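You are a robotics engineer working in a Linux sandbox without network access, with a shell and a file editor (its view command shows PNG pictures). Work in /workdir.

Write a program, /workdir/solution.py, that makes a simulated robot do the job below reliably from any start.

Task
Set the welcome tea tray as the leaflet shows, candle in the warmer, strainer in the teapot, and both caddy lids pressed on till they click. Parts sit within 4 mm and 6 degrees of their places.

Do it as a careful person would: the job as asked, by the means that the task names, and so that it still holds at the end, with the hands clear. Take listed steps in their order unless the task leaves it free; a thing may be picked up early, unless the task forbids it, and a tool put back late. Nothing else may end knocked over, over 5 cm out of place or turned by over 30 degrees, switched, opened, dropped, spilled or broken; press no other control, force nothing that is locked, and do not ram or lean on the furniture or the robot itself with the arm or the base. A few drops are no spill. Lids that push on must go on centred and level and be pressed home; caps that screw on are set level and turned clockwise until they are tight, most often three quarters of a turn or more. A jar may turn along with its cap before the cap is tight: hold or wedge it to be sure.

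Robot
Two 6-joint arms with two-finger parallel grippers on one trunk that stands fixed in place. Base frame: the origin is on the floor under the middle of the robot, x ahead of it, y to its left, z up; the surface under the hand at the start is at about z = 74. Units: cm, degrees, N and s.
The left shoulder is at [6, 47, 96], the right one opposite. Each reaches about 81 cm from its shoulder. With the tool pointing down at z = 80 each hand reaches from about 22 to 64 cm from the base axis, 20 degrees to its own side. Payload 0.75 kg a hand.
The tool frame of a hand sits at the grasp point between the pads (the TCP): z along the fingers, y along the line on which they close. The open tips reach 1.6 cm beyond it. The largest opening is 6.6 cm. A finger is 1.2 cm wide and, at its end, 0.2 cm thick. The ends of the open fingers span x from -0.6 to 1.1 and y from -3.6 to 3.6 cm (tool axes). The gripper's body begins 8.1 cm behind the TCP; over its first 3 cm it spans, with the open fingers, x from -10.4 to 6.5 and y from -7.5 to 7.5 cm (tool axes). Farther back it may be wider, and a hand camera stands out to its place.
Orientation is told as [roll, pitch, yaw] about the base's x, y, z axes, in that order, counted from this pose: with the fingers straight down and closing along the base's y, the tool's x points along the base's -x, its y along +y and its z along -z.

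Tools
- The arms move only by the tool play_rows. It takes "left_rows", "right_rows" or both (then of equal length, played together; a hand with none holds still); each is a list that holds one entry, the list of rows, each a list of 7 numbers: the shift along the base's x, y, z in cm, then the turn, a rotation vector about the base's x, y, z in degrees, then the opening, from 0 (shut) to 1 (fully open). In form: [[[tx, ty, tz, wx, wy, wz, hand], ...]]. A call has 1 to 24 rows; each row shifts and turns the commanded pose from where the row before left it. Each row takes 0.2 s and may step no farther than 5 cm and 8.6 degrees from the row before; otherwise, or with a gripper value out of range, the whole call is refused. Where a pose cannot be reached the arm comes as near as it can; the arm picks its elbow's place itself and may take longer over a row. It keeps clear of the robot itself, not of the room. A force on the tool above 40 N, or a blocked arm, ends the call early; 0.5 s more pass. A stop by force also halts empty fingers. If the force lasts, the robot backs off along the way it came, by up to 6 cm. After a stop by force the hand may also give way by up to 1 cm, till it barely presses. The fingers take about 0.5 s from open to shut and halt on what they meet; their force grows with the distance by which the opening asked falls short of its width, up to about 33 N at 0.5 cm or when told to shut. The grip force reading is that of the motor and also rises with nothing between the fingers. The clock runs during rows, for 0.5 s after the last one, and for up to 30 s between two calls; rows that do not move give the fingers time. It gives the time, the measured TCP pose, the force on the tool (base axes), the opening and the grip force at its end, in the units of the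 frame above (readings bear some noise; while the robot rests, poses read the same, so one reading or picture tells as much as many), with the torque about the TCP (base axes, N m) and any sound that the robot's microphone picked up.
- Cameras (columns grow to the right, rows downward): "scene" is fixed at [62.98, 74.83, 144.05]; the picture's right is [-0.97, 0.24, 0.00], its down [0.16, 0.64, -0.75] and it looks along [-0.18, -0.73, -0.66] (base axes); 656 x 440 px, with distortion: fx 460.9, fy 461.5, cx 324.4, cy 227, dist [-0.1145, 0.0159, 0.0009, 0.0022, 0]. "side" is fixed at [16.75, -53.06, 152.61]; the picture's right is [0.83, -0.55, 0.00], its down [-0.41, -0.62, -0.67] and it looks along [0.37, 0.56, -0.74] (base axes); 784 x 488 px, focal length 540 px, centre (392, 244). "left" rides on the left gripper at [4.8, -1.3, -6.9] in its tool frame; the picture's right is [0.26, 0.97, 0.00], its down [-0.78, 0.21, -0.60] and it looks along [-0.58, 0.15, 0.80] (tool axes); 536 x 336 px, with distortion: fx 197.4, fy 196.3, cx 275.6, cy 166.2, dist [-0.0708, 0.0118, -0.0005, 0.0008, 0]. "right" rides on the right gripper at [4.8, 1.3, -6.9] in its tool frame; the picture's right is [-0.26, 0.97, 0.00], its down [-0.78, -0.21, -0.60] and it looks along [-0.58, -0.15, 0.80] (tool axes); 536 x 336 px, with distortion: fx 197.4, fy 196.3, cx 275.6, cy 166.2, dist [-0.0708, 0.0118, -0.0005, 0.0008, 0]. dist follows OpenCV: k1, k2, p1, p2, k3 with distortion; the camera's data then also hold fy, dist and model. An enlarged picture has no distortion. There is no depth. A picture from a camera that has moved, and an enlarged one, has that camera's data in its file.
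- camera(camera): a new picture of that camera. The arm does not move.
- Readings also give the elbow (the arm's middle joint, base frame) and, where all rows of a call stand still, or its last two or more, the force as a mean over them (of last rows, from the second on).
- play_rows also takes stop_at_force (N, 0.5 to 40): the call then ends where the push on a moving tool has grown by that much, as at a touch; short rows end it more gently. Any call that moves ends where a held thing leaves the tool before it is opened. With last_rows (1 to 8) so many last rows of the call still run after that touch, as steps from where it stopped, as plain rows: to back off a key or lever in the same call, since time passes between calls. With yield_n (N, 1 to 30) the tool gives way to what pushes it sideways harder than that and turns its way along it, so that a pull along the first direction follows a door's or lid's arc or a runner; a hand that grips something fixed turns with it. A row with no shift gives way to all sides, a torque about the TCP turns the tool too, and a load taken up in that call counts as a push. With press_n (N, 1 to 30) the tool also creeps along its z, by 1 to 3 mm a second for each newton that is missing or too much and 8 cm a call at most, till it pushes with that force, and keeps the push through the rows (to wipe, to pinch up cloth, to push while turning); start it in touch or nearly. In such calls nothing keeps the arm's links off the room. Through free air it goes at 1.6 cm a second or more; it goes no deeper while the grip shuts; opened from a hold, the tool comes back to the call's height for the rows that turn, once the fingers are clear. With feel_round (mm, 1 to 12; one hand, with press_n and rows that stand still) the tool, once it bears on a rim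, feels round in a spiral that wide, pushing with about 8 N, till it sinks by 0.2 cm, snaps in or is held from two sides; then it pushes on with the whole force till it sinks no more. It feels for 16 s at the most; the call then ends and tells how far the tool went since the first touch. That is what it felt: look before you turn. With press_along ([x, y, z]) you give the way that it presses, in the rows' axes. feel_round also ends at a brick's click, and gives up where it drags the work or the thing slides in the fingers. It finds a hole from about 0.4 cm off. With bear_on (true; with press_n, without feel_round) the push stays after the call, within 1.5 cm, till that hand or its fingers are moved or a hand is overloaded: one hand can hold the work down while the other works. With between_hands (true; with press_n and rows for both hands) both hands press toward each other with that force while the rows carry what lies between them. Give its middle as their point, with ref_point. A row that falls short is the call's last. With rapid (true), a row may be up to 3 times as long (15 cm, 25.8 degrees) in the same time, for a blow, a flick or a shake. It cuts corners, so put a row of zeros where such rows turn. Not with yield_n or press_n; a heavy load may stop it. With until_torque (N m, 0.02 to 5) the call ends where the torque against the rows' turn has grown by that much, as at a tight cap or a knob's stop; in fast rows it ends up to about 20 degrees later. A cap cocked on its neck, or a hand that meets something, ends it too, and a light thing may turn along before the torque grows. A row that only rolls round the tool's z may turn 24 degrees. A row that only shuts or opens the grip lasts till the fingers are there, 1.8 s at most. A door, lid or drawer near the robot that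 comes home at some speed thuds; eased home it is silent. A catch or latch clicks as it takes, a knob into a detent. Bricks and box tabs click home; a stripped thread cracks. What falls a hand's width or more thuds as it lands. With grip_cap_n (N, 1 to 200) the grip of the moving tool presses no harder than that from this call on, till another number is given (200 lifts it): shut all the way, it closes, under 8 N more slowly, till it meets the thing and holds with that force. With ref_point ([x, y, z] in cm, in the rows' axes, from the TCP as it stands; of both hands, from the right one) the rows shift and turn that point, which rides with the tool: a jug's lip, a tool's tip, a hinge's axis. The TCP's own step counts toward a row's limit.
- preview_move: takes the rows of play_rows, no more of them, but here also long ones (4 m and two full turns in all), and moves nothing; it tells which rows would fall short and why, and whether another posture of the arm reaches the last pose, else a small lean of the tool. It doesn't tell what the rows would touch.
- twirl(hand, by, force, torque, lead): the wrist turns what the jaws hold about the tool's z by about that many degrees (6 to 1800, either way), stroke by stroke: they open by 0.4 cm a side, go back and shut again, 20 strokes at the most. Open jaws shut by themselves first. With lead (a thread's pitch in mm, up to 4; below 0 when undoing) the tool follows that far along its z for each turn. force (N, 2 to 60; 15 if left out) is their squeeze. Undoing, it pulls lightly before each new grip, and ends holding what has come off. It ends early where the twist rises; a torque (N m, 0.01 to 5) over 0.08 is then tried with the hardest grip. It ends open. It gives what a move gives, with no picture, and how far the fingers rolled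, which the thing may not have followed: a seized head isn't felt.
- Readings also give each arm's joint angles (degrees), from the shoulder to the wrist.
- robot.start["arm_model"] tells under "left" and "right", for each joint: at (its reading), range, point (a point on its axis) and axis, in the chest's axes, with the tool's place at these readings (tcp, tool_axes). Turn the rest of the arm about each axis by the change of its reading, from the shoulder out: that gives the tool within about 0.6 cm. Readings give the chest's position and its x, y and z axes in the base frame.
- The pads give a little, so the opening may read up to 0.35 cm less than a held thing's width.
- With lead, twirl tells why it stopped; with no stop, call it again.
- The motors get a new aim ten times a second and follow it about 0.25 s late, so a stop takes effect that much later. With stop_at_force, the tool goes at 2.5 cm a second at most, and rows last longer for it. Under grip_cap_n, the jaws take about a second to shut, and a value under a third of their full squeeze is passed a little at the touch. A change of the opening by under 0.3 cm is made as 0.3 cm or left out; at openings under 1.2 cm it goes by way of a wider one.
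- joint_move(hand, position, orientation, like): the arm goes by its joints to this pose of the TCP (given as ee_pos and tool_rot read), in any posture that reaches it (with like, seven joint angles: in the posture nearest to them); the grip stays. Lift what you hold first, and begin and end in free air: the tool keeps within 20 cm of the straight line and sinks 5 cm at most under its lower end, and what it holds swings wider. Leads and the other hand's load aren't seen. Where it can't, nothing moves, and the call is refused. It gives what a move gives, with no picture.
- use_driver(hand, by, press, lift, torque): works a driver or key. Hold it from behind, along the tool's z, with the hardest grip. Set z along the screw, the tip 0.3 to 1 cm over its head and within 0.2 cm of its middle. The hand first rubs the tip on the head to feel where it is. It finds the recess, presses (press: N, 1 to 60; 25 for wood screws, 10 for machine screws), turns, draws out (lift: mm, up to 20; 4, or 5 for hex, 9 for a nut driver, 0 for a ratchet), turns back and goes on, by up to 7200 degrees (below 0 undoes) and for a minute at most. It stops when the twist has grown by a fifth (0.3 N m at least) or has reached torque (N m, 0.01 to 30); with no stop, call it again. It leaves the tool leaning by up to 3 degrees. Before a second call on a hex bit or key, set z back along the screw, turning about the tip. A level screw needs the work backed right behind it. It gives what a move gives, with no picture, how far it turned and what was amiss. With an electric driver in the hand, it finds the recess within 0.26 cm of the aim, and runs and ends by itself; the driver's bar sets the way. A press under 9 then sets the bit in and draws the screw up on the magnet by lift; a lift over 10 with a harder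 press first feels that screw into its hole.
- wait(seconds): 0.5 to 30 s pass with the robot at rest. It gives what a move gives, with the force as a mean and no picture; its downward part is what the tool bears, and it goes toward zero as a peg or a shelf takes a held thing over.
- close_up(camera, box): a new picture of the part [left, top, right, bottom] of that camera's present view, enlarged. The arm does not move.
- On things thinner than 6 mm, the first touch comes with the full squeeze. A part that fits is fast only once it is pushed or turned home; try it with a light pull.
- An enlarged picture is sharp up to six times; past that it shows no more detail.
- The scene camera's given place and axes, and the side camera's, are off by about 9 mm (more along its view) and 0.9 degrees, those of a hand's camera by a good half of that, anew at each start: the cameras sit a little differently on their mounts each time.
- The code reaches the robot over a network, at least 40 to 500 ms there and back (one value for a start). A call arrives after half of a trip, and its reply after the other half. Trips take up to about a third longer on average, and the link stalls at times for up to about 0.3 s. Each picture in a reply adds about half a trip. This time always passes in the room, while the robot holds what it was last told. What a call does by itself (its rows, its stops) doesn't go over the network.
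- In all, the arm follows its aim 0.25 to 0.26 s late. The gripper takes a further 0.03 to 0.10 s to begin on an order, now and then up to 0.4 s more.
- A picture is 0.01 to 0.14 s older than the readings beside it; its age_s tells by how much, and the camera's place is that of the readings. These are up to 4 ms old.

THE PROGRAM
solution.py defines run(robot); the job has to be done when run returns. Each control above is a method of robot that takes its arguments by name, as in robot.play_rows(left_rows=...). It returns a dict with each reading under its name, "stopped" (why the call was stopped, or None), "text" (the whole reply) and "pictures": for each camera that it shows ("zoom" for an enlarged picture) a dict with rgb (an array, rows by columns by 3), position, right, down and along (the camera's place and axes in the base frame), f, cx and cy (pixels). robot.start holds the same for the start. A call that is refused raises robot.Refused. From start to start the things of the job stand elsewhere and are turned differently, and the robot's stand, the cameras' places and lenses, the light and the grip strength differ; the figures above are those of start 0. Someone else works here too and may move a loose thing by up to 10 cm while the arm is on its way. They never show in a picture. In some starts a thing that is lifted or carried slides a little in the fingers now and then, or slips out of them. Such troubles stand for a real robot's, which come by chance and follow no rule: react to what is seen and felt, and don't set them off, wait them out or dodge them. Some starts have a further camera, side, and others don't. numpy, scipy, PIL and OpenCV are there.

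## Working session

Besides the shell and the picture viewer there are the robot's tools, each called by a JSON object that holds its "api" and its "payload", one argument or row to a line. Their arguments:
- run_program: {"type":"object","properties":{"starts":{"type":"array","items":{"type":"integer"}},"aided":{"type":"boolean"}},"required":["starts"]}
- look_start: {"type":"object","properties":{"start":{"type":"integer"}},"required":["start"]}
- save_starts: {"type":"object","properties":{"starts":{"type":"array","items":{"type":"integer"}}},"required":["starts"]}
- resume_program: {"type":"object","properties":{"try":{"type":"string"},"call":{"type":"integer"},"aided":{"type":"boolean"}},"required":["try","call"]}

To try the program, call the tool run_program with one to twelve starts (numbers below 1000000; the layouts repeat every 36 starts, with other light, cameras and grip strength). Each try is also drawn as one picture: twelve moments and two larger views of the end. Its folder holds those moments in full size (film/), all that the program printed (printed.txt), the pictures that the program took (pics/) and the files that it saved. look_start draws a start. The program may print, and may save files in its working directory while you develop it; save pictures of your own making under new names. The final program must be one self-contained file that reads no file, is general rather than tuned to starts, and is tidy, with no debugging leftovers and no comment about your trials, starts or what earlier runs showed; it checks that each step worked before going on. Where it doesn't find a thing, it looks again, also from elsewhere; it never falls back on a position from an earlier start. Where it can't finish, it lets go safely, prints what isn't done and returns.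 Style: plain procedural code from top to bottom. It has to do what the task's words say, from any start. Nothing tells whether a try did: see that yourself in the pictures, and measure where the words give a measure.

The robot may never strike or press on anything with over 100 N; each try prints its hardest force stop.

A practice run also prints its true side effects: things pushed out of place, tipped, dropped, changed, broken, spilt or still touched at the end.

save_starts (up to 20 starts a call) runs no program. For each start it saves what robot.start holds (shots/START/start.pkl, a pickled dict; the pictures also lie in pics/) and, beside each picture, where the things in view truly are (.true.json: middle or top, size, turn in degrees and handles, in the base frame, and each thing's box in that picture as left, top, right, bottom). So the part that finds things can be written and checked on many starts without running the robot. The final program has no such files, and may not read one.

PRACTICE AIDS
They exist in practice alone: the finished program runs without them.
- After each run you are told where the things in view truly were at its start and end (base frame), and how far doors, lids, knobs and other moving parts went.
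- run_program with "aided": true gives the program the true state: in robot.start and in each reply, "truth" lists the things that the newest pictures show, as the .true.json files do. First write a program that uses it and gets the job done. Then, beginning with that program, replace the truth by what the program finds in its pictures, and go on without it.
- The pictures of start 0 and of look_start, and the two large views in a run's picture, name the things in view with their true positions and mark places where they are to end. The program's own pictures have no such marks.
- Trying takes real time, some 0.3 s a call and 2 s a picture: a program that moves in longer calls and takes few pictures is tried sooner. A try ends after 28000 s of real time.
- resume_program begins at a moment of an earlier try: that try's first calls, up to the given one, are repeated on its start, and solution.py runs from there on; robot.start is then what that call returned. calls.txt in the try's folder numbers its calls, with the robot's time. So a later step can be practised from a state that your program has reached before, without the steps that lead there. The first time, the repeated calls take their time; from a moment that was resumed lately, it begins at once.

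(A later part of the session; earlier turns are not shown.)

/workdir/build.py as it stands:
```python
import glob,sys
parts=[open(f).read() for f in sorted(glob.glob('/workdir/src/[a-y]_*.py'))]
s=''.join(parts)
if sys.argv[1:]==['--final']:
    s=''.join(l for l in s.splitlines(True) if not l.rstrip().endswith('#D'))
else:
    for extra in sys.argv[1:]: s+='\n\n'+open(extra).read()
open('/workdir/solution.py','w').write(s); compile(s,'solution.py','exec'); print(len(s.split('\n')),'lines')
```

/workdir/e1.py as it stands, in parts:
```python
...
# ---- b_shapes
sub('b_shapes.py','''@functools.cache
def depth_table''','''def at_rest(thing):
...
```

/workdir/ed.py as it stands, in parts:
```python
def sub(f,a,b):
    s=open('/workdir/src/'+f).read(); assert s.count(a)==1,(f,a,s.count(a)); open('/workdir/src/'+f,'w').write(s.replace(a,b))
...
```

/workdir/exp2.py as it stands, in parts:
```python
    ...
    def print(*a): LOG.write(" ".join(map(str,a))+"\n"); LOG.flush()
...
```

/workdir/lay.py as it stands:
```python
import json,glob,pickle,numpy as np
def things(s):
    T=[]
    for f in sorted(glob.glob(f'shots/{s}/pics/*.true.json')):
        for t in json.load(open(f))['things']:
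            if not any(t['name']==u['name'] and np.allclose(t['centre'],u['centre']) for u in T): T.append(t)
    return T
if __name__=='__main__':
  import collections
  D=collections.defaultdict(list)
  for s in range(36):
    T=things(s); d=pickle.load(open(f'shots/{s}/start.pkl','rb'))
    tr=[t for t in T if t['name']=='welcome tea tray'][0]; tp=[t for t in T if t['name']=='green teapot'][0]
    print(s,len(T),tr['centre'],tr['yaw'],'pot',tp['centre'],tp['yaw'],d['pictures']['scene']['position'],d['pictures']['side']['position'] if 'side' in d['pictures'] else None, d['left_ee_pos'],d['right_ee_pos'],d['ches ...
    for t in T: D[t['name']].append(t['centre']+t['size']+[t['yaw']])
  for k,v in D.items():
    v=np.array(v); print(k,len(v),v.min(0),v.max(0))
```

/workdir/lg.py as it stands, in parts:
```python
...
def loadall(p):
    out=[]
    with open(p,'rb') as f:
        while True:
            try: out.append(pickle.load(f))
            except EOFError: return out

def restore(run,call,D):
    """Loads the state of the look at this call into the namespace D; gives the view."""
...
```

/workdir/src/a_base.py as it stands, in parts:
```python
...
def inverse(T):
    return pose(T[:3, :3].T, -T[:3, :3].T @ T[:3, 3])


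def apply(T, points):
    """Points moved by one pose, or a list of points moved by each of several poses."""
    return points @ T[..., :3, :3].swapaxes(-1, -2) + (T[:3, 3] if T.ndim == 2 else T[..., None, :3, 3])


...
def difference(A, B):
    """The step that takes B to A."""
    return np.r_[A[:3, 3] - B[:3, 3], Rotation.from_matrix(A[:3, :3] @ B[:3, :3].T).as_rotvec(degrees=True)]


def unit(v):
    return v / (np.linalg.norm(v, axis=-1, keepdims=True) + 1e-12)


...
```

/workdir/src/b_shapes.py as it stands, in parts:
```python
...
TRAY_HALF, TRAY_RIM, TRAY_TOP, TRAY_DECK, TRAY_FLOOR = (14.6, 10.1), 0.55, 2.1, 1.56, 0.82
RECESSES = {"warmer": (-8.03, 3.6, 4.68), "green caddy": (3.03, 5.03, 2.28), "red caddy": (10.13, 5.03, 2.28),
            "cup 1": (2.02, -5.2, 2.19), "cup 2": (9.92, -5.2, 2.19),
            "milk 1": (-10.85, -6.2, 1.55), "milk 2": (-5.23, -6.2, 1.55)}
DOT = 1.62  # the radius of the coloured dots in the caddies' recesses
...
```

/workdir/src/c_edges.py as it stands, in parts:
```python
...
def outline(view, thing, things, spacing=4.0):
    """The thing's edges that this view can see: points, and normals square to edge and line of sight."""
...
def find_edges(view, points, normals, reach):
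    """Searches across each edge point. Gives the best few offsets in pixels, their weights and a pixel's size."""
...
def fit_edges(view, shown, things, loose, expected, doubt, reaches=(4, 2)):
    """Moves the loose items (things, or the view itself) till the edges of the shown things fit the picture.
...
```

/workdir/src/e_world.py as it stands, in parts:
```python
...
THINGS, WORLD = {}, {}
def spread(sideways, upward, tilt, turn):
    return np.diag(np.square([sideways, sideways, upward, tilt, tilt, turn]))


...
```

```bash
cd /workdir && cat lg.py dev.py | cut -c1-200; sed -n 1,400p src/c_edges.py | sed -n 95,240p; sed -n 129,185p src/e_world.py
```

```text
import pickle,sys,numpy as np
def loadall(p):
    out=[]
    with open(p,'rb') as f:
        while True:
            try: out.append(pickle.load(f))
            except EOFError: return out

def restore(run,call,D):
    """Loads the state of the look at this call into the namespace D; gives the view."""
    import glob,copy
    S=loadall(f'/workdir/runs/{run}/snaps.pkl')
    s=[v for v in S if v['call']==call][-1]
    w=[v for v in S if v['world'] and v['call']>=call][0]
    D['ARMS'].clear(); D['ARMS'].update(copy.deepcopy(s['arms'])); D['THINGS'].clear(); D['THINGS'].update(copy.deepcopy(s['things']))
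    D['WORLD'].clear(); D['WORLD'].update(copy.deepcopy(w['world']))
    for t in D['THINGS'].values():
        for k,v in dict(lost=False,seat=None,clicked=False,askew=False).items(): t.setdefault(k,v)
        if 'rule' in t: t['rule']=D['Grip'](*t['rule'])
    f=picture(run,call)
    v=D['load'](f); v.update(hand=s['hand'],tool=s['tool']); D['prepare'](v); v['pose']=s['pose']; v['found']=s['found']; v['truth']=s['truth']; v['file']=f
    return v


def picture(run,call):
    import glob,os
    calls=[int(l.split()[0]) for l in open(f'/workdir/runs/{run}/calls.txt') if l.split()[-1]=='camera']
    F=sorted(glob.glob(f'/workdir/runs/{run}/pics/*.png'),key=lambda f:int(os.path.basename(f).split('_')[0]))
    return [f for f in F if not os.path.basename(f).startswith('000')][calls.index(call)]
import glob,json,pickle,time,os,sys
for _f in sorted(glob.glob('/workdir/src/[a-y]_*.py')): exec(compile(open(_f).read(),_f,'exec'))
from mont import mont
from PIL import Image
np.set_printoptions(precision=2,suppress=True,linewidth=220)
KIND={'welcome tea tray':'tray','teapot warmer':'warmer','warmer candle':'candle','steel warmer ring':'ring','green teapot':'teapot','tea strainer':'strainer','teapot lid':'lid','white tea cup':'cup',
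def load_pic(path):
    d=json.load(open(path[:-4]+'.json')); d['rgb']=cv2.imread(path)[:,:,::-1].copy(); return d
def load(path): return make_view(load_pic(path))
def from_truth(L):
    out=[]
    for t in L:
        if t['name'] not in KIND: continue
        k=KIND[t['name']]; x,y,z=t['centre']; T=upright(x,y,t['foot_top_z'][0],t['yaw'])
        if k=='teapot': T[:3,3]-=T[:3,0]*0.5
        nm=t['name'].split()[0]+' caddy' if k=='caddy' else k
        if k in('cup','milk','cap'): nm+=' %d'%(1+sum(o['kind']==k for o in out))
        out.append(dict(kind=k,name=nm,pose=T))
    return out
def truth(s):
    from lay import things
    return from_truth(things(s%36))
def draw(view,things,zoom=2,crop=None,dots=True):
    im=cv2.resize(view['rgb'],None,fx=zoom,fy=zoom,interpolation=cv2.INTER_CUBIC)
    for t in things:
        P,N=outline(view,t,things,5 if dots else 4)
        if not len(P): continue
        for u in (project(view,P)+.5)*zoom-.5: cv2.circle(im,(int(u[0]*16),int(u[1]*16)),12,(255,0,255),-1,cv2.LINE_AA,4)
    if crop is not None: im=im[int(crop[1]*zoom):int(crop[3]*zoom),int(crop[0]*zoom):int(crop[2]*zoom)]
    return Image.fromarray(im)
ON=[.1,.1,.02,.05,.05,.01]

LOG=[]
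def note(*a): LOG.append('['+' '.join(map(str,a)).strip()+']')
def snapshot(v): pass
    local_eye = apply(inverse(thing["pose"]), eye)
    step = spacing * max(np.linalg.norm(local_eye) - 2, 6) / view["f"]
    parts = (finger_edges(step) if kind == "fingers" else tray_edges(local_eye, step) if kind == "tray"
             else round_edges(kind, local_eye, step))
    points = apply(thing["pose"], np.vstack([p for p, _ in parts]))
    normals = np.cross(np.vstack([t for _, t in parts]) @ thing["pose"][:3, :3].T, unit(points - eye))
    keep = in_sight(view, points, project(view, points)) & (np.linalg.norm(normals, axis=1) > 0.25)
    points, normals = points[keep], unit(normals[keep])
    if kind != "fingers" and len(points):
        keep = ~hidden(points, eye, [thing] + [other for other in things if other is not thing])
        points, normals = points[keep], normals[keep]
    return points, normals


def find_edges(view, points, normals, reach):
    """Searches across each edge point. Gives the best few offsets in pixels, their weights and a pixel's size."""
    depth = np.linalg.norm(points - view["pose"][:3, 3], axis=1, keepdims=True)
    pixels = project(view, points)
    across = project(view, points + normals * depth / view["f"]) - pixels
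    size = depth[:, 0] / np.linalg.norm(across, axis=1) / view["f"]
    across = unit(across)
    offsets = np.arange(-reach - 1.5, reach + 1.6, 0.5)
    line = pixels[:, None] + offsets[None, :, None] * across[:, None]
    side = across[:, None, ::-1] * (-1, 1)
    values = lookup(view["log"], line) + lookup(view["log"], line + side) + lookup(view["log"], line - side)
    slope = np.linalg.norm(values[:, 2:] - values[:, :-2], axis=2) / 3
    before, here, after = slope[:, :-2], slope[:, 1:-1], slope[:, 2:]
    strength = np.where((here > before) & (here >= after) & in_sight(view, points[:, None], line[:, 2:-2]), here, 0)
    where = offsets[2:-2] + 0.25 * (before - after) / np.minimum(before - 2 * here + after, -1e-9)
    best = np.argsort(-strength, axis=1)[:, :4]
    strength, where = np.take_along_axis(strength, best, 1), np.take_along_axis(where, best, 1)
    weight = strength ** 2 / (strength ** 2 + 0.04 ** 2)
    return where * (weight > 0), weight, size


def fit_edges(view, shown, things, loose, expected, doubt, reaches=(4, 2)):
    """Moves the loose items (things, or the view itself) till the edges of the shown things fit the picture.

    expected and doubt are the items' poses and their joint covariance as known before. Gives the covariance
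    afterwards and, by name, the share of each shown thing's edge points that were found and their number.
    """
    slots = {id(item): slice(6 * k, 6 * k + 6) for k, item in enumerate(loose)}
    prior, found = np.linalg.inv(doubt), {}
    for reach in reaches:
        blocks = []
        for thing in shown:
            points, normals = outline(view, thing, things)
            if len(points) < 6:
                continue
            where, weight, size = find_edges(view, points, normals, reach)
            J = np.zeros((len(points), len(prior)))
            for item, sign in ((view, -1), (thing, 1)):
                if id(item) in slots:
                    lever = np.radians(np.cross(points - item["pose"][:3, 3], normals))
                    J[:, slots[id(item)]] = sign * np.c_[normals, lever] / size[:, None]
            trust = np.full(len(points), min(1, 60 / len(points)) ** 0.5 / 4)
            blocks.append((J, where, weight, trust, thing["name"]))
        if not blocks:
            break
        J, where, weight, trust = (np.concatenate([block[k] for block in blocks]) for k in range(4))
        start = np.concatenate([difference(item["pose"], before) for item, before in zip(loose, expected)])
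        step, finest = np.zeros(len(prior)), max(reach / 6, 0.5)
        for sigma in np.r_[np.geomspace(reach / 2, finest, 6), finest, finest]:
            miss = where - (J @ step)[:, None]
            share = weight ** 2 * np.exp(-0.5 * (miss / sigma) ** 2)
            share *= (trust / (share.sum(1) + 0.12) / sigma ** 2)[:, None]
            A = (J * share.sum(1, keepdims=True)).T @ J + prior
            step += np.linalg.solve(A, J.T @ (share * miss).sum(1) - prior @ (start + step))
        doubt = np.linalg.inv(A)
        for item in loose:
            item["pose"] = nudged(item["pose"], step[slots[id(item)]])
        found = {name: (float(((abs(where - (J @ step)[:, None]) < 1.0) * weight).max(1).mean()), len(J))
                 for J, where, weight, _, name in blocks}
    return doubt, found


def edge_distances(view):
    """For eight edge directions, how far each pixel is from an edge that runs that way."""
    if "edges" not in view:
        smooth = cv2.GaussianBlur(view["log"], (0, 0), 0.6)
        gx, gy = cv2.Sobel(smooth, -1, 1, 0) / 8, cv2.Sobel(smooth, -1, 0, 1) / 8
        xx, yy, xy = (gx * gx).sum(2), (gy * gy).sum(2), (gx * gy).sum(2)
        angle, size = 0.5 * np.arctan2(2 * xy, xx - yy), np.sqrt(xx + yy)
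        gx, gy = (np.clip(size * w * 20000, -32000, 32000).astype(np.int16) for w in (np.cos(angle), np.sin(angle)))
        edge = cv2.Canny(gx, gy, 400, 900, L2gradient=True) > 0
        maps = [cv2.distanceTransform((~(edge & (abs(np.sin(angle - k * np.pi / 8)) < 0.36))).astype(np.uint8),
                                      cv2.DIST_L2, 3) for k in range(8)]
        view["edges"] = np.minimum(np.array(maps), 60).astype(np.float16)
    return view["edges"]


def match_scores(view, local, directions, sigma):
    """How well sets of edge points (set, point, xyz in the camera's frame) lie on edges of the picture."""
    pixels = to_pixels(view, local)
    inside = in_picture(view, pixels)
    index = np.where(inside[..., None], pixels + 0.5, 0).astype(int)
    gap = edge_distances(view)[directions, index[..., 1], index[..., 0]].astype(np.float32)
    inside &= view["fingers"][index[..., 1], index[..., 0]] > np.linalg.norm(local, axis=-1)
    return np.where(inside, 1 / (1 + (gap / sigma) ** 2), 0.3)


def edge_directions(view, points, normals):
    eye = view["pose"][:3, 3]
    way = project(view, points + 0.01 * np.cross(normals, unit(points - eye))) - project(view, points)
    return np.rint(np.arctan2(way[:, 0], -way[:, 1]) * 8 / np.pi).astype(int) % 8


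def outline_scores(view, thing, shifts):
    """How well the thing's outline lies on edges of the picture after each of these shifts."""
    points, normals = outline(dict(view, fingers=np.full((2, 2), FAR, np.float32)), thing, [], 6.0)
    if len(points) < 10:
        return np.full(len(shifts), 0.3)
    local = apply(inverse(view["pose"]), points + shifts[:, None])
    return match_scores(view, local, edge_directions(view, points, normals), 2.5).mean(1)


def search(view, item, shown, things, doubt, tries=800):
    """Coarse search for the pose of the view or of one thing, as far afield as the covariance says."""
    edges = [outline(view, thing, things, 7.0) for thing in shown]
    points, normals = np.vstack([p for p, _ in edges]), np.vstack([n for _, n in edges])
    if len(points) < 12:
        return 0.0
    random = np.random.default_rng(0)
    pick = random.permutation(len(points))[:160]
    points, directions = points[pick], edge_directions(view, points[pick], normals[pick])
    root = np.linalg.cholesky(doubt)
    origin, back = item["pose"][:3, 3], inverse(view["pose"])
    draws = random.standard_normal((2 * tries, 6)) * 1.2
    draws[0] = 0
    for sigma, width in ((4.0, 0.45), (3.0, 0.25), (2.2, 0.14), (1.6, 0.08), (1.3, 0.04), (1.2, 0)):
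        steps = draws @ root.T
        turns = Rotation.from_rotvec(steps[:, 3:], degrees=True).as_matrix()
        if item is view:
            moved = (points - origin - steps[:, None, :3]) @ turns + origin
        else:
            moved = (points - origin) @ turns.transpose(0, 2, 1) + origin + steps[:, None, :3]
        scores = match_scores(view, apply(back, moved), directions, sigma).mean(1)
        order = np.argsort(0.003 * (draws ** 2).sum(1) - scores)
        best = draws[order[:30]]
        draws = np.vstack([best, best[random.integers(30, size=tries) * random.integers(31, size=tries) // 30]
                           + random.standard_normal((tries, 6)) * width * random.uniform(0.3, 1.5, (tries, 1))])
    item["pose"] = nudged(item["pose"], steps[order[0]])
    return float(scores[order[0]])
def observe(view, tries=500):
    """Takes one view into the filter. Gives each shown thing's share of edges found, and their number."""
    arm, slot = ARMS[view["hand"]], SLOTS[view["hand"]]
    way = difference(view["read"], arm.get("last look", np.eye(4)))
    keep = 0.97 * np.exp(-np.linalg.norm(way[:3]) / 12 - np.linalg.norm(way[3:]) / 40)
    S, slack = WORLD["doubt"], slice(slot.start + 6, slot.stop)
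    arm["last look"] = view["read"]
    arm["errors"][6:] *= keep
    S[slack] *= keep
    S[:, slack] *= keep
    S[slack, slack] += np.diag((1 - keep ** 2) * SLACK ** 2)
    view["pose"] = camera_pose(view)
    eye = view["pose"][:3, 3]
    near = [thing for thing in standing() if np.linalg.norm(thing["pose"][:3, 3] - eye) < 55]
    for thing in THINGS.values():
        if thing["held"]:
            thing["pose"] = true_tool(view["hand"], view["q"]) @ thing["grip"]
    blocking = [thing for thing in THINGS.values() if not thing["lost"]]
    shown = [thing for thing in near if not thing["lost"] and len(outline(view, thing, [], 8.0)[0]) > 3]
    if not shown:
        return {}
    H = np.zeros((6 + 6 * len(shown), len(S)))
    H[:6, slot] = np.array([difference(camera_pose(view, arm["errors"] + 0.01 * e), view["pose"]) * 100
                            for e in np.eye(12)]).T
    for k, thing in enumerate(shown):
        loosen(thing, 0.012, 0.004, 0.02, 0.03)
        H[6 + 6 * k:12 + 6 * k, SLOTS[thing["name"]]] = np.eye(6)
    loose, before = [view] + shown, H @ S @ H.T
    expected = [item["pose"] for item in loose]
    search(view, view, shown, blocking, before[:6, :6] + spread(0.1, 0.1, 0.1, 0.1), tries)
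    after, found = fit_edges(view, shown, blocking, loose, expected, before)
    step = np.concatenate([difference(item["pose"], T) for item, T in zip(loose, expected)])
    if agreement(found) < 0.4:
        for item, T in zip(loose, expected):
            item["pose"] = T
        return found
    gain = np.linalg.solve(before, H @ S).T
    for hand in HANDS:
        ARMS[hand]["errors"] += gain[SLOTS[hand]] @ step
    for thing in standing(*shown):
        thing["pose"] = nudged(thing["pose"], gain[SLOTS[thing["name"]]] @ step)
    S -= gain @ (before - after) @ gain.T
    S[:] = (S + S.T) / 2
    return found


def refit(views, thing, doubt, tries=0):
    """Fits one thing to views whose poses are taken as known. Gives the share of its edges that were found."""
    things, found = [other for other in THINGS.values() if not other["lost"]], {}
    for k, view in enumerate(views):
        expected = thing["pose"]
        if tries and not found:
            search(view, thing, [thing], things, doubt, tries)
        doubt, shares = fit_edges(view, [thing], things, [thing], [expected], doubt)
        doubt = doubt + spread(0.15, 0.05, 0.1, 0.1)
        found.update({k: share for share in shares.values()})
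    return agreement(found)
```

```bash
cd /workdir && cat geo_fit.py | cut -c1-220; cat bias.py | cut -c1-220
```

```text
import json,cv2,numpy as np,glob
from kin import *
from lay import things
np.set_printoptions(precision=3,suppress=True,linewidth=200)
def load(path):
    d=json.load(open(path[:-4]+'.json')); d['rgb']=cv2.imread(path)[:,:,::-1].copy()
    d['T']=pose(np.array([d['right'],d['down'],d['along']]).T,d['position']); return d
def proj(v,P):
    c=(P-v['T'][:3,3])@v['T'][:3,:3]; x,y=c[...,0]/c[...,2],c[...,1]/c[...,2]
    if 'dist' in v:
        k1,k2,p1,p2,k3=v['dist']; r2=x*x+y*y; k=1+r2*(k1+r2*(k2+r2*k3))
        x,y=x*k+2*p1*x*y+p2*(r2+2*x*x),y*k+p1*(r2+2*y*y)+2*p2*x*y
    return np.stack([v['cx']+v['f']*x,v['cy']+v.get('fy',v['f'])*y],-1)
def back(v,uv,z):
    d=v['T'][:3,:3]@np.array([(uv[0]-v['cx'])/v['f'],(uv[1]-v['cy'])/v['f'],1]); return v['T'][:3,3]+d*(z-v['T'][2,3])/d[2]
def samp(img,uv):
    s=uv.shape; u=uv.reshape(-1,s[-2],2).astype(np.float32)
    return cv2.remap(img,u[...,0],u[...,1],cv2.INTER_LINEAR,borderMode=cv2.BORDER_REPLICATE).reshape(*s[:-1],-1)
def grad(v):
    I=cv2.GaussianBlur(np.log(v['rgb'].astype(np.float32)+20),(0,0),0.8)
    return cv2.Sobel(I,-1,1,0)/8,cv2.Sobel(I,-1,0,1)/8
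def circ(v,G,c,r,z,a):
    r=np.asarray(r)[...,None]; z=np.asarray(z)[...,None]
    f=lambda a: proj(v,np.stack(np.broadcast_arrays(c[...,0,None]+r*np.cos(a),c[...,1,None]+r*np.sin(a),74+z),-1))
    u=f(a); t=f(a+.01)-u; t/=np.linalg.norm(t,axis=-1,keepdims=True)
    g=np.linalg.norm(samp(G[0],u)*t[...,1:]-samp(G[1],u)*t[...,:1],axis=-1)
    return (g/(g+0.04)).mean(-1)
if __name__=='__main__':
  A=np.linspace(0,2*np.pi,120,endpoint=False)
  tops={'warmer':(2,(4.2,4.2),(356,197)),'candle':(3,(1.88,1.6),(350,211)),'ring':(4,(4.6,0.9),(334,240)),'pot':(5,(3.0,7.4),(321,160)),'strainer':(6,(2.25,5.0),(356,175)),'lid':(7,(2.7,1.1),(348,233)),'cup':(8,(2.87,5.2
  ims=[]
  for k,(i,(r,z),uv) in tops.items():
    v=load(f'runs/004_start5/pics/{i:03d}_zoom.png'); G=grad(v); c=back(v,uv,74+z)[:2]
    for st in (0.04,0.01):
        g=np.arange(-8,9)*st; X,Y,Rr=np.meshgrid(g,g,g[4:-4],indexing='ij')
        S=circ(v,G,np.stack([X+c[0],Y+c[1]],-1),Rr+r,z,A); j=np.unravel_index(S.argmax(),S.shape); c=c+[X[j],Y[j]]; r+=Rr[j]
    rr,zz=np.meshgrid(np.arange(0.3,5.2,0.0125),np.arange(z+1.2 if k!='lid' else 3.6,-0.4,-0.0125))
    H=np.array([circ(v,G,c,rr[n],zz[n],A) for n in range(len(rr))])
    from scipy.ndimage import maximum_filter
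    pk=np.argwhere((H==maximum_filter(H,9))&(H>0.2)); pk=sorted(pk,key=lambda p:-H[tuple(p)])[:12]
    print(k,c,round(r,3),[(round(float(rr[tuple(p)]),2),round(float(zz[tuple(p)]),2),round(float(H[tuple(p)]),2)) for p in pk])
import re,sys,glob,collections,numpy as np
np.set_printoptions(precision=2,suppress=True,linewidth=200)
num=lambda s:[float(x) for x in re.findall(r'-?\d+\.\d+',s)]
R=[]
for f in sorted(sum([glob.glob(f'runs/{r}_*/log.txt') for r in sys.argv[1:]],[])):
    L=[l.split('|',1)[1] for l in open(f) if re.match(r'\d+\|',l)]
    for i,t in enumerate(L):
        m=re.match(r'(.+) -> (.+) (left|right) cost (\S+) tilt (\d+)',t)
        if m: name,hand,n,tilt=m[1],m[3],0,int(m[5]); kind='caddy' if 'caddy' in name or name in('green','red') else name.split()[0]
        if t.startswith('  set down'): end=None if 'None' in t else np.array(num(t)[:3]); first=None
        if 'lower from' in t and end is not None:
            v=num(t); first=first or v
        if 'down?' in t and end is not None:
            o=end[:2]-(6,47 if hand=='left' else -47); d=np.linalg.norm(o); o/=d; s=np.array([-o[1],o[0]])*(1 if hand=='left' else -1)
            ok='sprang' in L[i+1]; w=num(t); B=np.array([o,s])
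            R.append((kind,n,ok,d,tilt,*(B@first[:2]),*(B@first[4:6]),*(B@w[:2]),first[2])); n+=1; first=None
for k in ('warmer','candle','ring','teapot','strainer','lid','caddy','cap','cup','milk'):
    A=np.array([r[1:] for r in R if r[0]==k and r[1]==0],float); ok=A[:,1]>0
    print('%-9s'%k,'first tries %d ok %d'%(len(A),ok.sum()),'| ok: from',A[ok,4:6].mean(0),'left',A[ok,6:8].mean(0),'seen',A[ok,8:10].mean(0),'| bad: from',A[~ok,4:6].mean(0),'left',A[~ok,6:8].mean(0),'seen',A[~ok,8:10].
A=np.array([r[1:] for r in R if r[0] in('warmer','candle','ring','teapot','caddy','cup')],float)
for lo,hi in ((-1,-.2),(-.2,-.15),(-.15,-.1),(-.1,-.05),(-.05,0),(0,.05),(.05,.1),(.1,1)):
    s=(A[:,4]>=lo)&(A[:,4]<hi); print('start outward',lo,hi,s.sum(),'ok %.2f'%A[s,1].mean())
for lo,hi in ((-1,-.1),(-.1,-.05),(-.05,0),(0,.05),(.05,.1),(.1,1)):
    s=(A[:,5]>=lo)&(A[:,5]<hi); print('start side',lo,hi,s.sum(),'ok %.2f'%A[s,1].mean())
for lo,hi in ((0,50),(50,55),(55,60),(60,63),(63,66),(66,80)):
    s=(A[:,2]>=lo)&(A[:,2]<hi)&(A[:,0]==0); print('reach',lo,hi,s.sum(),'ok %.2f'%A[s,1].mean(),'drift',(A[s,6:8]-A[s,4:6]).mean(0))
for n in range(6): s=A[:,0]==n; print('attempt',n,s.sum(),'ok %.2f'%A[s,1].mean())
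```

```bash
cd /workdir && export OMP_NUM_THREADS=1 OPENBLAS_NUM_THREADS=1 && cat > t_recess.py <<'E'
from lg import *; import dev; from dev import *
D=dev.__dict__
OLD=dict(RECESSES)
NEW={"warmer": (-8.0, 3.6, 4.68), "green caddy": (3.0, 5.0, 2.28), "red caddy": (10.0, 5.0, 2.28),"cup 1": (2.0, -5.2, 2.19), "cup 2": (9.8, -5.2, 2.19),"milk 1": (-10.8, -6.2, 1.55), "milk 2": (-5.2, -6.2, 1.55)}
res=[]; per={k:[] for k in OLD}
for run in sys.argv[1:]:
    S=loadall(f'runs/{run}/snaps.pkl')
    calls=[s['call'] for s in S if s['found'] and s['found'].get('tray',(0,0))[1]>220 and s['world']][:40:3]
    del S
    for call in calls:
        v=restore(run,call,D); tray=THINGS['tray']; things=[t for t in THINGS.values() if not t['lost']]; T0=tray['pose']; out=[]
        for M in (OLD,NEW):
            RECESSES.update(M); tray['pose']=T0
            _,f=fit_edges(v,[tray],things,[tray],[T0],spread(0.3,0.5,0.7,0.5),(3,2,2))
            P,N=outline(v,tray,things); where,weight,size=find_edges(v,P,N,2)
            sc=(weight*np.exp(-0.5*(where/0.5)**2)).max(1).mean()
            out+=[f['tray'][0],sc,difference(tray['pose'],T0)[2]]
        # each recess on its own, from the new model
        L=apply(inverse(tray['pose']),P); Nl=N@tray['pose'][:3,:3]; k=(weight*np.exp(-0.5*(where/1.0)**2)).argmax(1); w=np.take_along_axis(weight*np.exp(-0.5*(where/1.2)**2),k[:,None],1)[:,0]; d=np.take_along_axis(where,k[:,None],1)[:,0]*size
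        for name,(u,vv,r) in NEW.items():
            s=np.hypot(L[:,0]-u,L[:,1]-vv)<r+0.05
            if (w[s]>0.3).sum()>14:
                rad=unit(L[s,:2]-(u,vv)); J=np.c_[Nl[s,:2],(Nl[s,:2]*rad).sum(1)]*w[s,None]
                per[name].append(np.linalg.lstsq(J,d[s]*w[s],rcond=0.1)[0])
        res.append(out)
R=np.array(res); np.set_printoptions(precision=3); print(len(R),R.mean(0),'new better',(R[:,4]>R[:,1]).mean())
for k,a in per.items(): print(k,len(a),np.median(a,0),np.std(a,0))
E
timeout 550 python3 t_recess.py 024_start292 024_start325 024_start327 024_start330 024_start339 024_start343 024_start352 024_start354
```

```text
51 [ 0.788  0.586 -0.032  0.79   0.582  0.002] new better 0.39215686274509803
warmer 42 [-0.002  0.     0.001] [0.064 0.077 0.063]
green caddy 42 [ 0.001  0.011 -0.003] [0.039 0.043 0.031]
red caddy 39 [0.024 0.024 0.001] [0.051 0.038 0.025]
cup 1 31 [ 0.009 -0.012 -0.018] [0.027 0.033 0.018]
cup 2 28 [ 0.024  0.    -0.019] [0.063 0.04  0.022]
milk 1 27 [-0.006 -0.014 -0.009] [0.073 0.055 0.029]
milk 2 30 [-0.007  0.001 -0.013] [0.049 0.042 0.021]
```

```bash
cd /workdir && export OMP_NUM_THREADS=1 OPENBLAS_NUM_THREADS=1 && cp solution.py old/solution_025_final.py && python3 - <<'E'
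from ed import sub
sub('b_shapes.py','''RECESSES = {"warmer": (-8.03, 3.6, 4.68), "green caddy": (3.03, 5.03, 2.28), "red caddy": (10.13, 5.03, 2.28),
            "cup 1": (2.02, -5.2, 2.19), "cup 2": (9.92, -5.2, 2.19),
            "milk 1": (-10.85, -6.2, 1.55), "milk 2": (-5.23, -6.2, 1.55)}''','''RECESSES = {"warmer": (-8.0, 3.6, 4.68), "green caddy": (3.0, 5.0, 2.28), "red caddy": (10.0, 5.0, 2.28),
            "cup 1": (2.0, -5.2, 2.19), "cup 2": (9.8, -5.2, 2.19),
            "milk 1": (-10.8, -6.2, 1.55), "milk 2": (-5.2, -6.2, 1.55)}''')
E
sed -i 's/P=dict(warmer=(-8.03,3.6).*/P=dict(warmer=(-8.0,3.6),green=(3.0,5.0),red=(10.0,5.0),cups=[(2.0,-5.2),(9.8,-5.2)],milk=[(-10.8,-6.2),(-5.2,-6.2)])/' ends3.py ends4.py; python3 ends3.py e025.txt | sed 's/ warm.*|/ /' | tr '\n' ';'; echo; cat t_job.py | head -30; timeout 500 python3 t_job.py 7 19 28 2>&1 | cut -c1-200 | tail -12; python3 build.py devtail.py
```

```text
362  max 0.23 turn +1.0;364  max 0.36 turn -0.8;365  max 0.18 turn +0.5;369  max 0.25 turn +0.5;371  max 0.24 turn +1.2;373  max 0.19 turn +1.1;377  max 0.20 turn -0.1;379  max 0.28 turn +0.1;383  max 0.29 turn +2.1;388  max 0.25 turn -1.7;390  max 0.22 turn -0.8;393  max 0.18 turn -0.6;
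# plays the job on the true layout without a robot
from dev import *
import dev
v0=None
def setup(s):
    THINGS.clear(); WORLD.clear(); WORLD["doubt"]=np.eye(24+6*len(KINDS))
    for h in HANDS: ARMS[h]={"errors":np.zeros(12),"opening":1.0,"width":6.6,"parked":True}
    for t in truth(s): put_on_map(t['name'],t['pose'])
    WORLD['clutter']=np.full((132,224),20,np.float32); WORLD['front']=27.; WORLD['tray home']=THINGS['tray']['pose']
def play_job(s,prep=None):
    setup(s); LOG.clear(); EL=[]; tries=collections.Counter(); t0=time.process_time(); worst=0
    if prep: prep()
    for _ in range(40):
        got=[]
        def slide(robot,end,hand,grip): THINGS['tray']['pose']=end
        dev.take=lambda robot,leg: got.append(leg); dev.slide_tray=slide
        if settle_tray(None,tries):
            if not got: continue
            leg=got[0]
        else: leg=next_leg(tries)
        if leg is None: break
        t=leg['thing']; worst=max(worst,leg['cost'])
        t.update(rule=leg['rule'],grip=inverse(leg['grip']),held=True,hand=leg['hand'],seat=None,goal=leg['place'],spot=leg['spot'],stalls=0)
        q0=readings_for(leg['hand'],levelled(t['pose'])@leg['grip'])[2]; place,end=destination(t); q1=readings_for(leg['hand'],end@leg['grip'])[2]; EL.append('%s:%d,%d'%(t['name'],q0,q1)) if min(q0,q1)<30.5 else 0; t.update(held=False,seat=place,pose=end); enter(t,end,True)
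        LOG.append('%s%s:%s%d/%.0f'%(t['name'].replace(' ',''),'' if place else '~',leg['hand'][0].upper(),round(180-lean(leg['grip'])),leg['cost']))
    print(s,'%.0fs'%(time.process_time()-t0),'worst %.0f'%worst,' '.join(l.replace('   ',' ').replace('  ',' ')[:45] for l in LOG if l.startswith(('[tray to','[first')) or l[0]!='[' and ('~' in l or float(l.split('/')[1])>9)),EL,'OPEN' if open_places() else '',open_places() or '',flush=True)
if __name__=='__main__':
    for s in map(int,sys.argv[1:]): play_job(s)
7 9s worst 4  []  
19 41s worst 10 [tray to [ -5.63 3.25 0.  0.  0. -24. ] ['str strainer~:L15/6 [tray to [ -5.63 3.25 0.  0.  0. -24. ] [] [] greencaddy~:R3/5 redcaddy~:R6/5 cup2~:R12/10 cup1~:R45/10 []  
28 16s worst 15 [tray to [-3.46 2. 0. 0. 0. 24. ] ['candle',  candle~:L6/6 [tray to [-3.46 2. 0. 0. 0. 24. ] ['strainer' strainer~:L15/8 [tray to [-3.46 2. 0. 0. 0. 24. ] [] []] candle:L18/15 teapot~:
2411 lines
```

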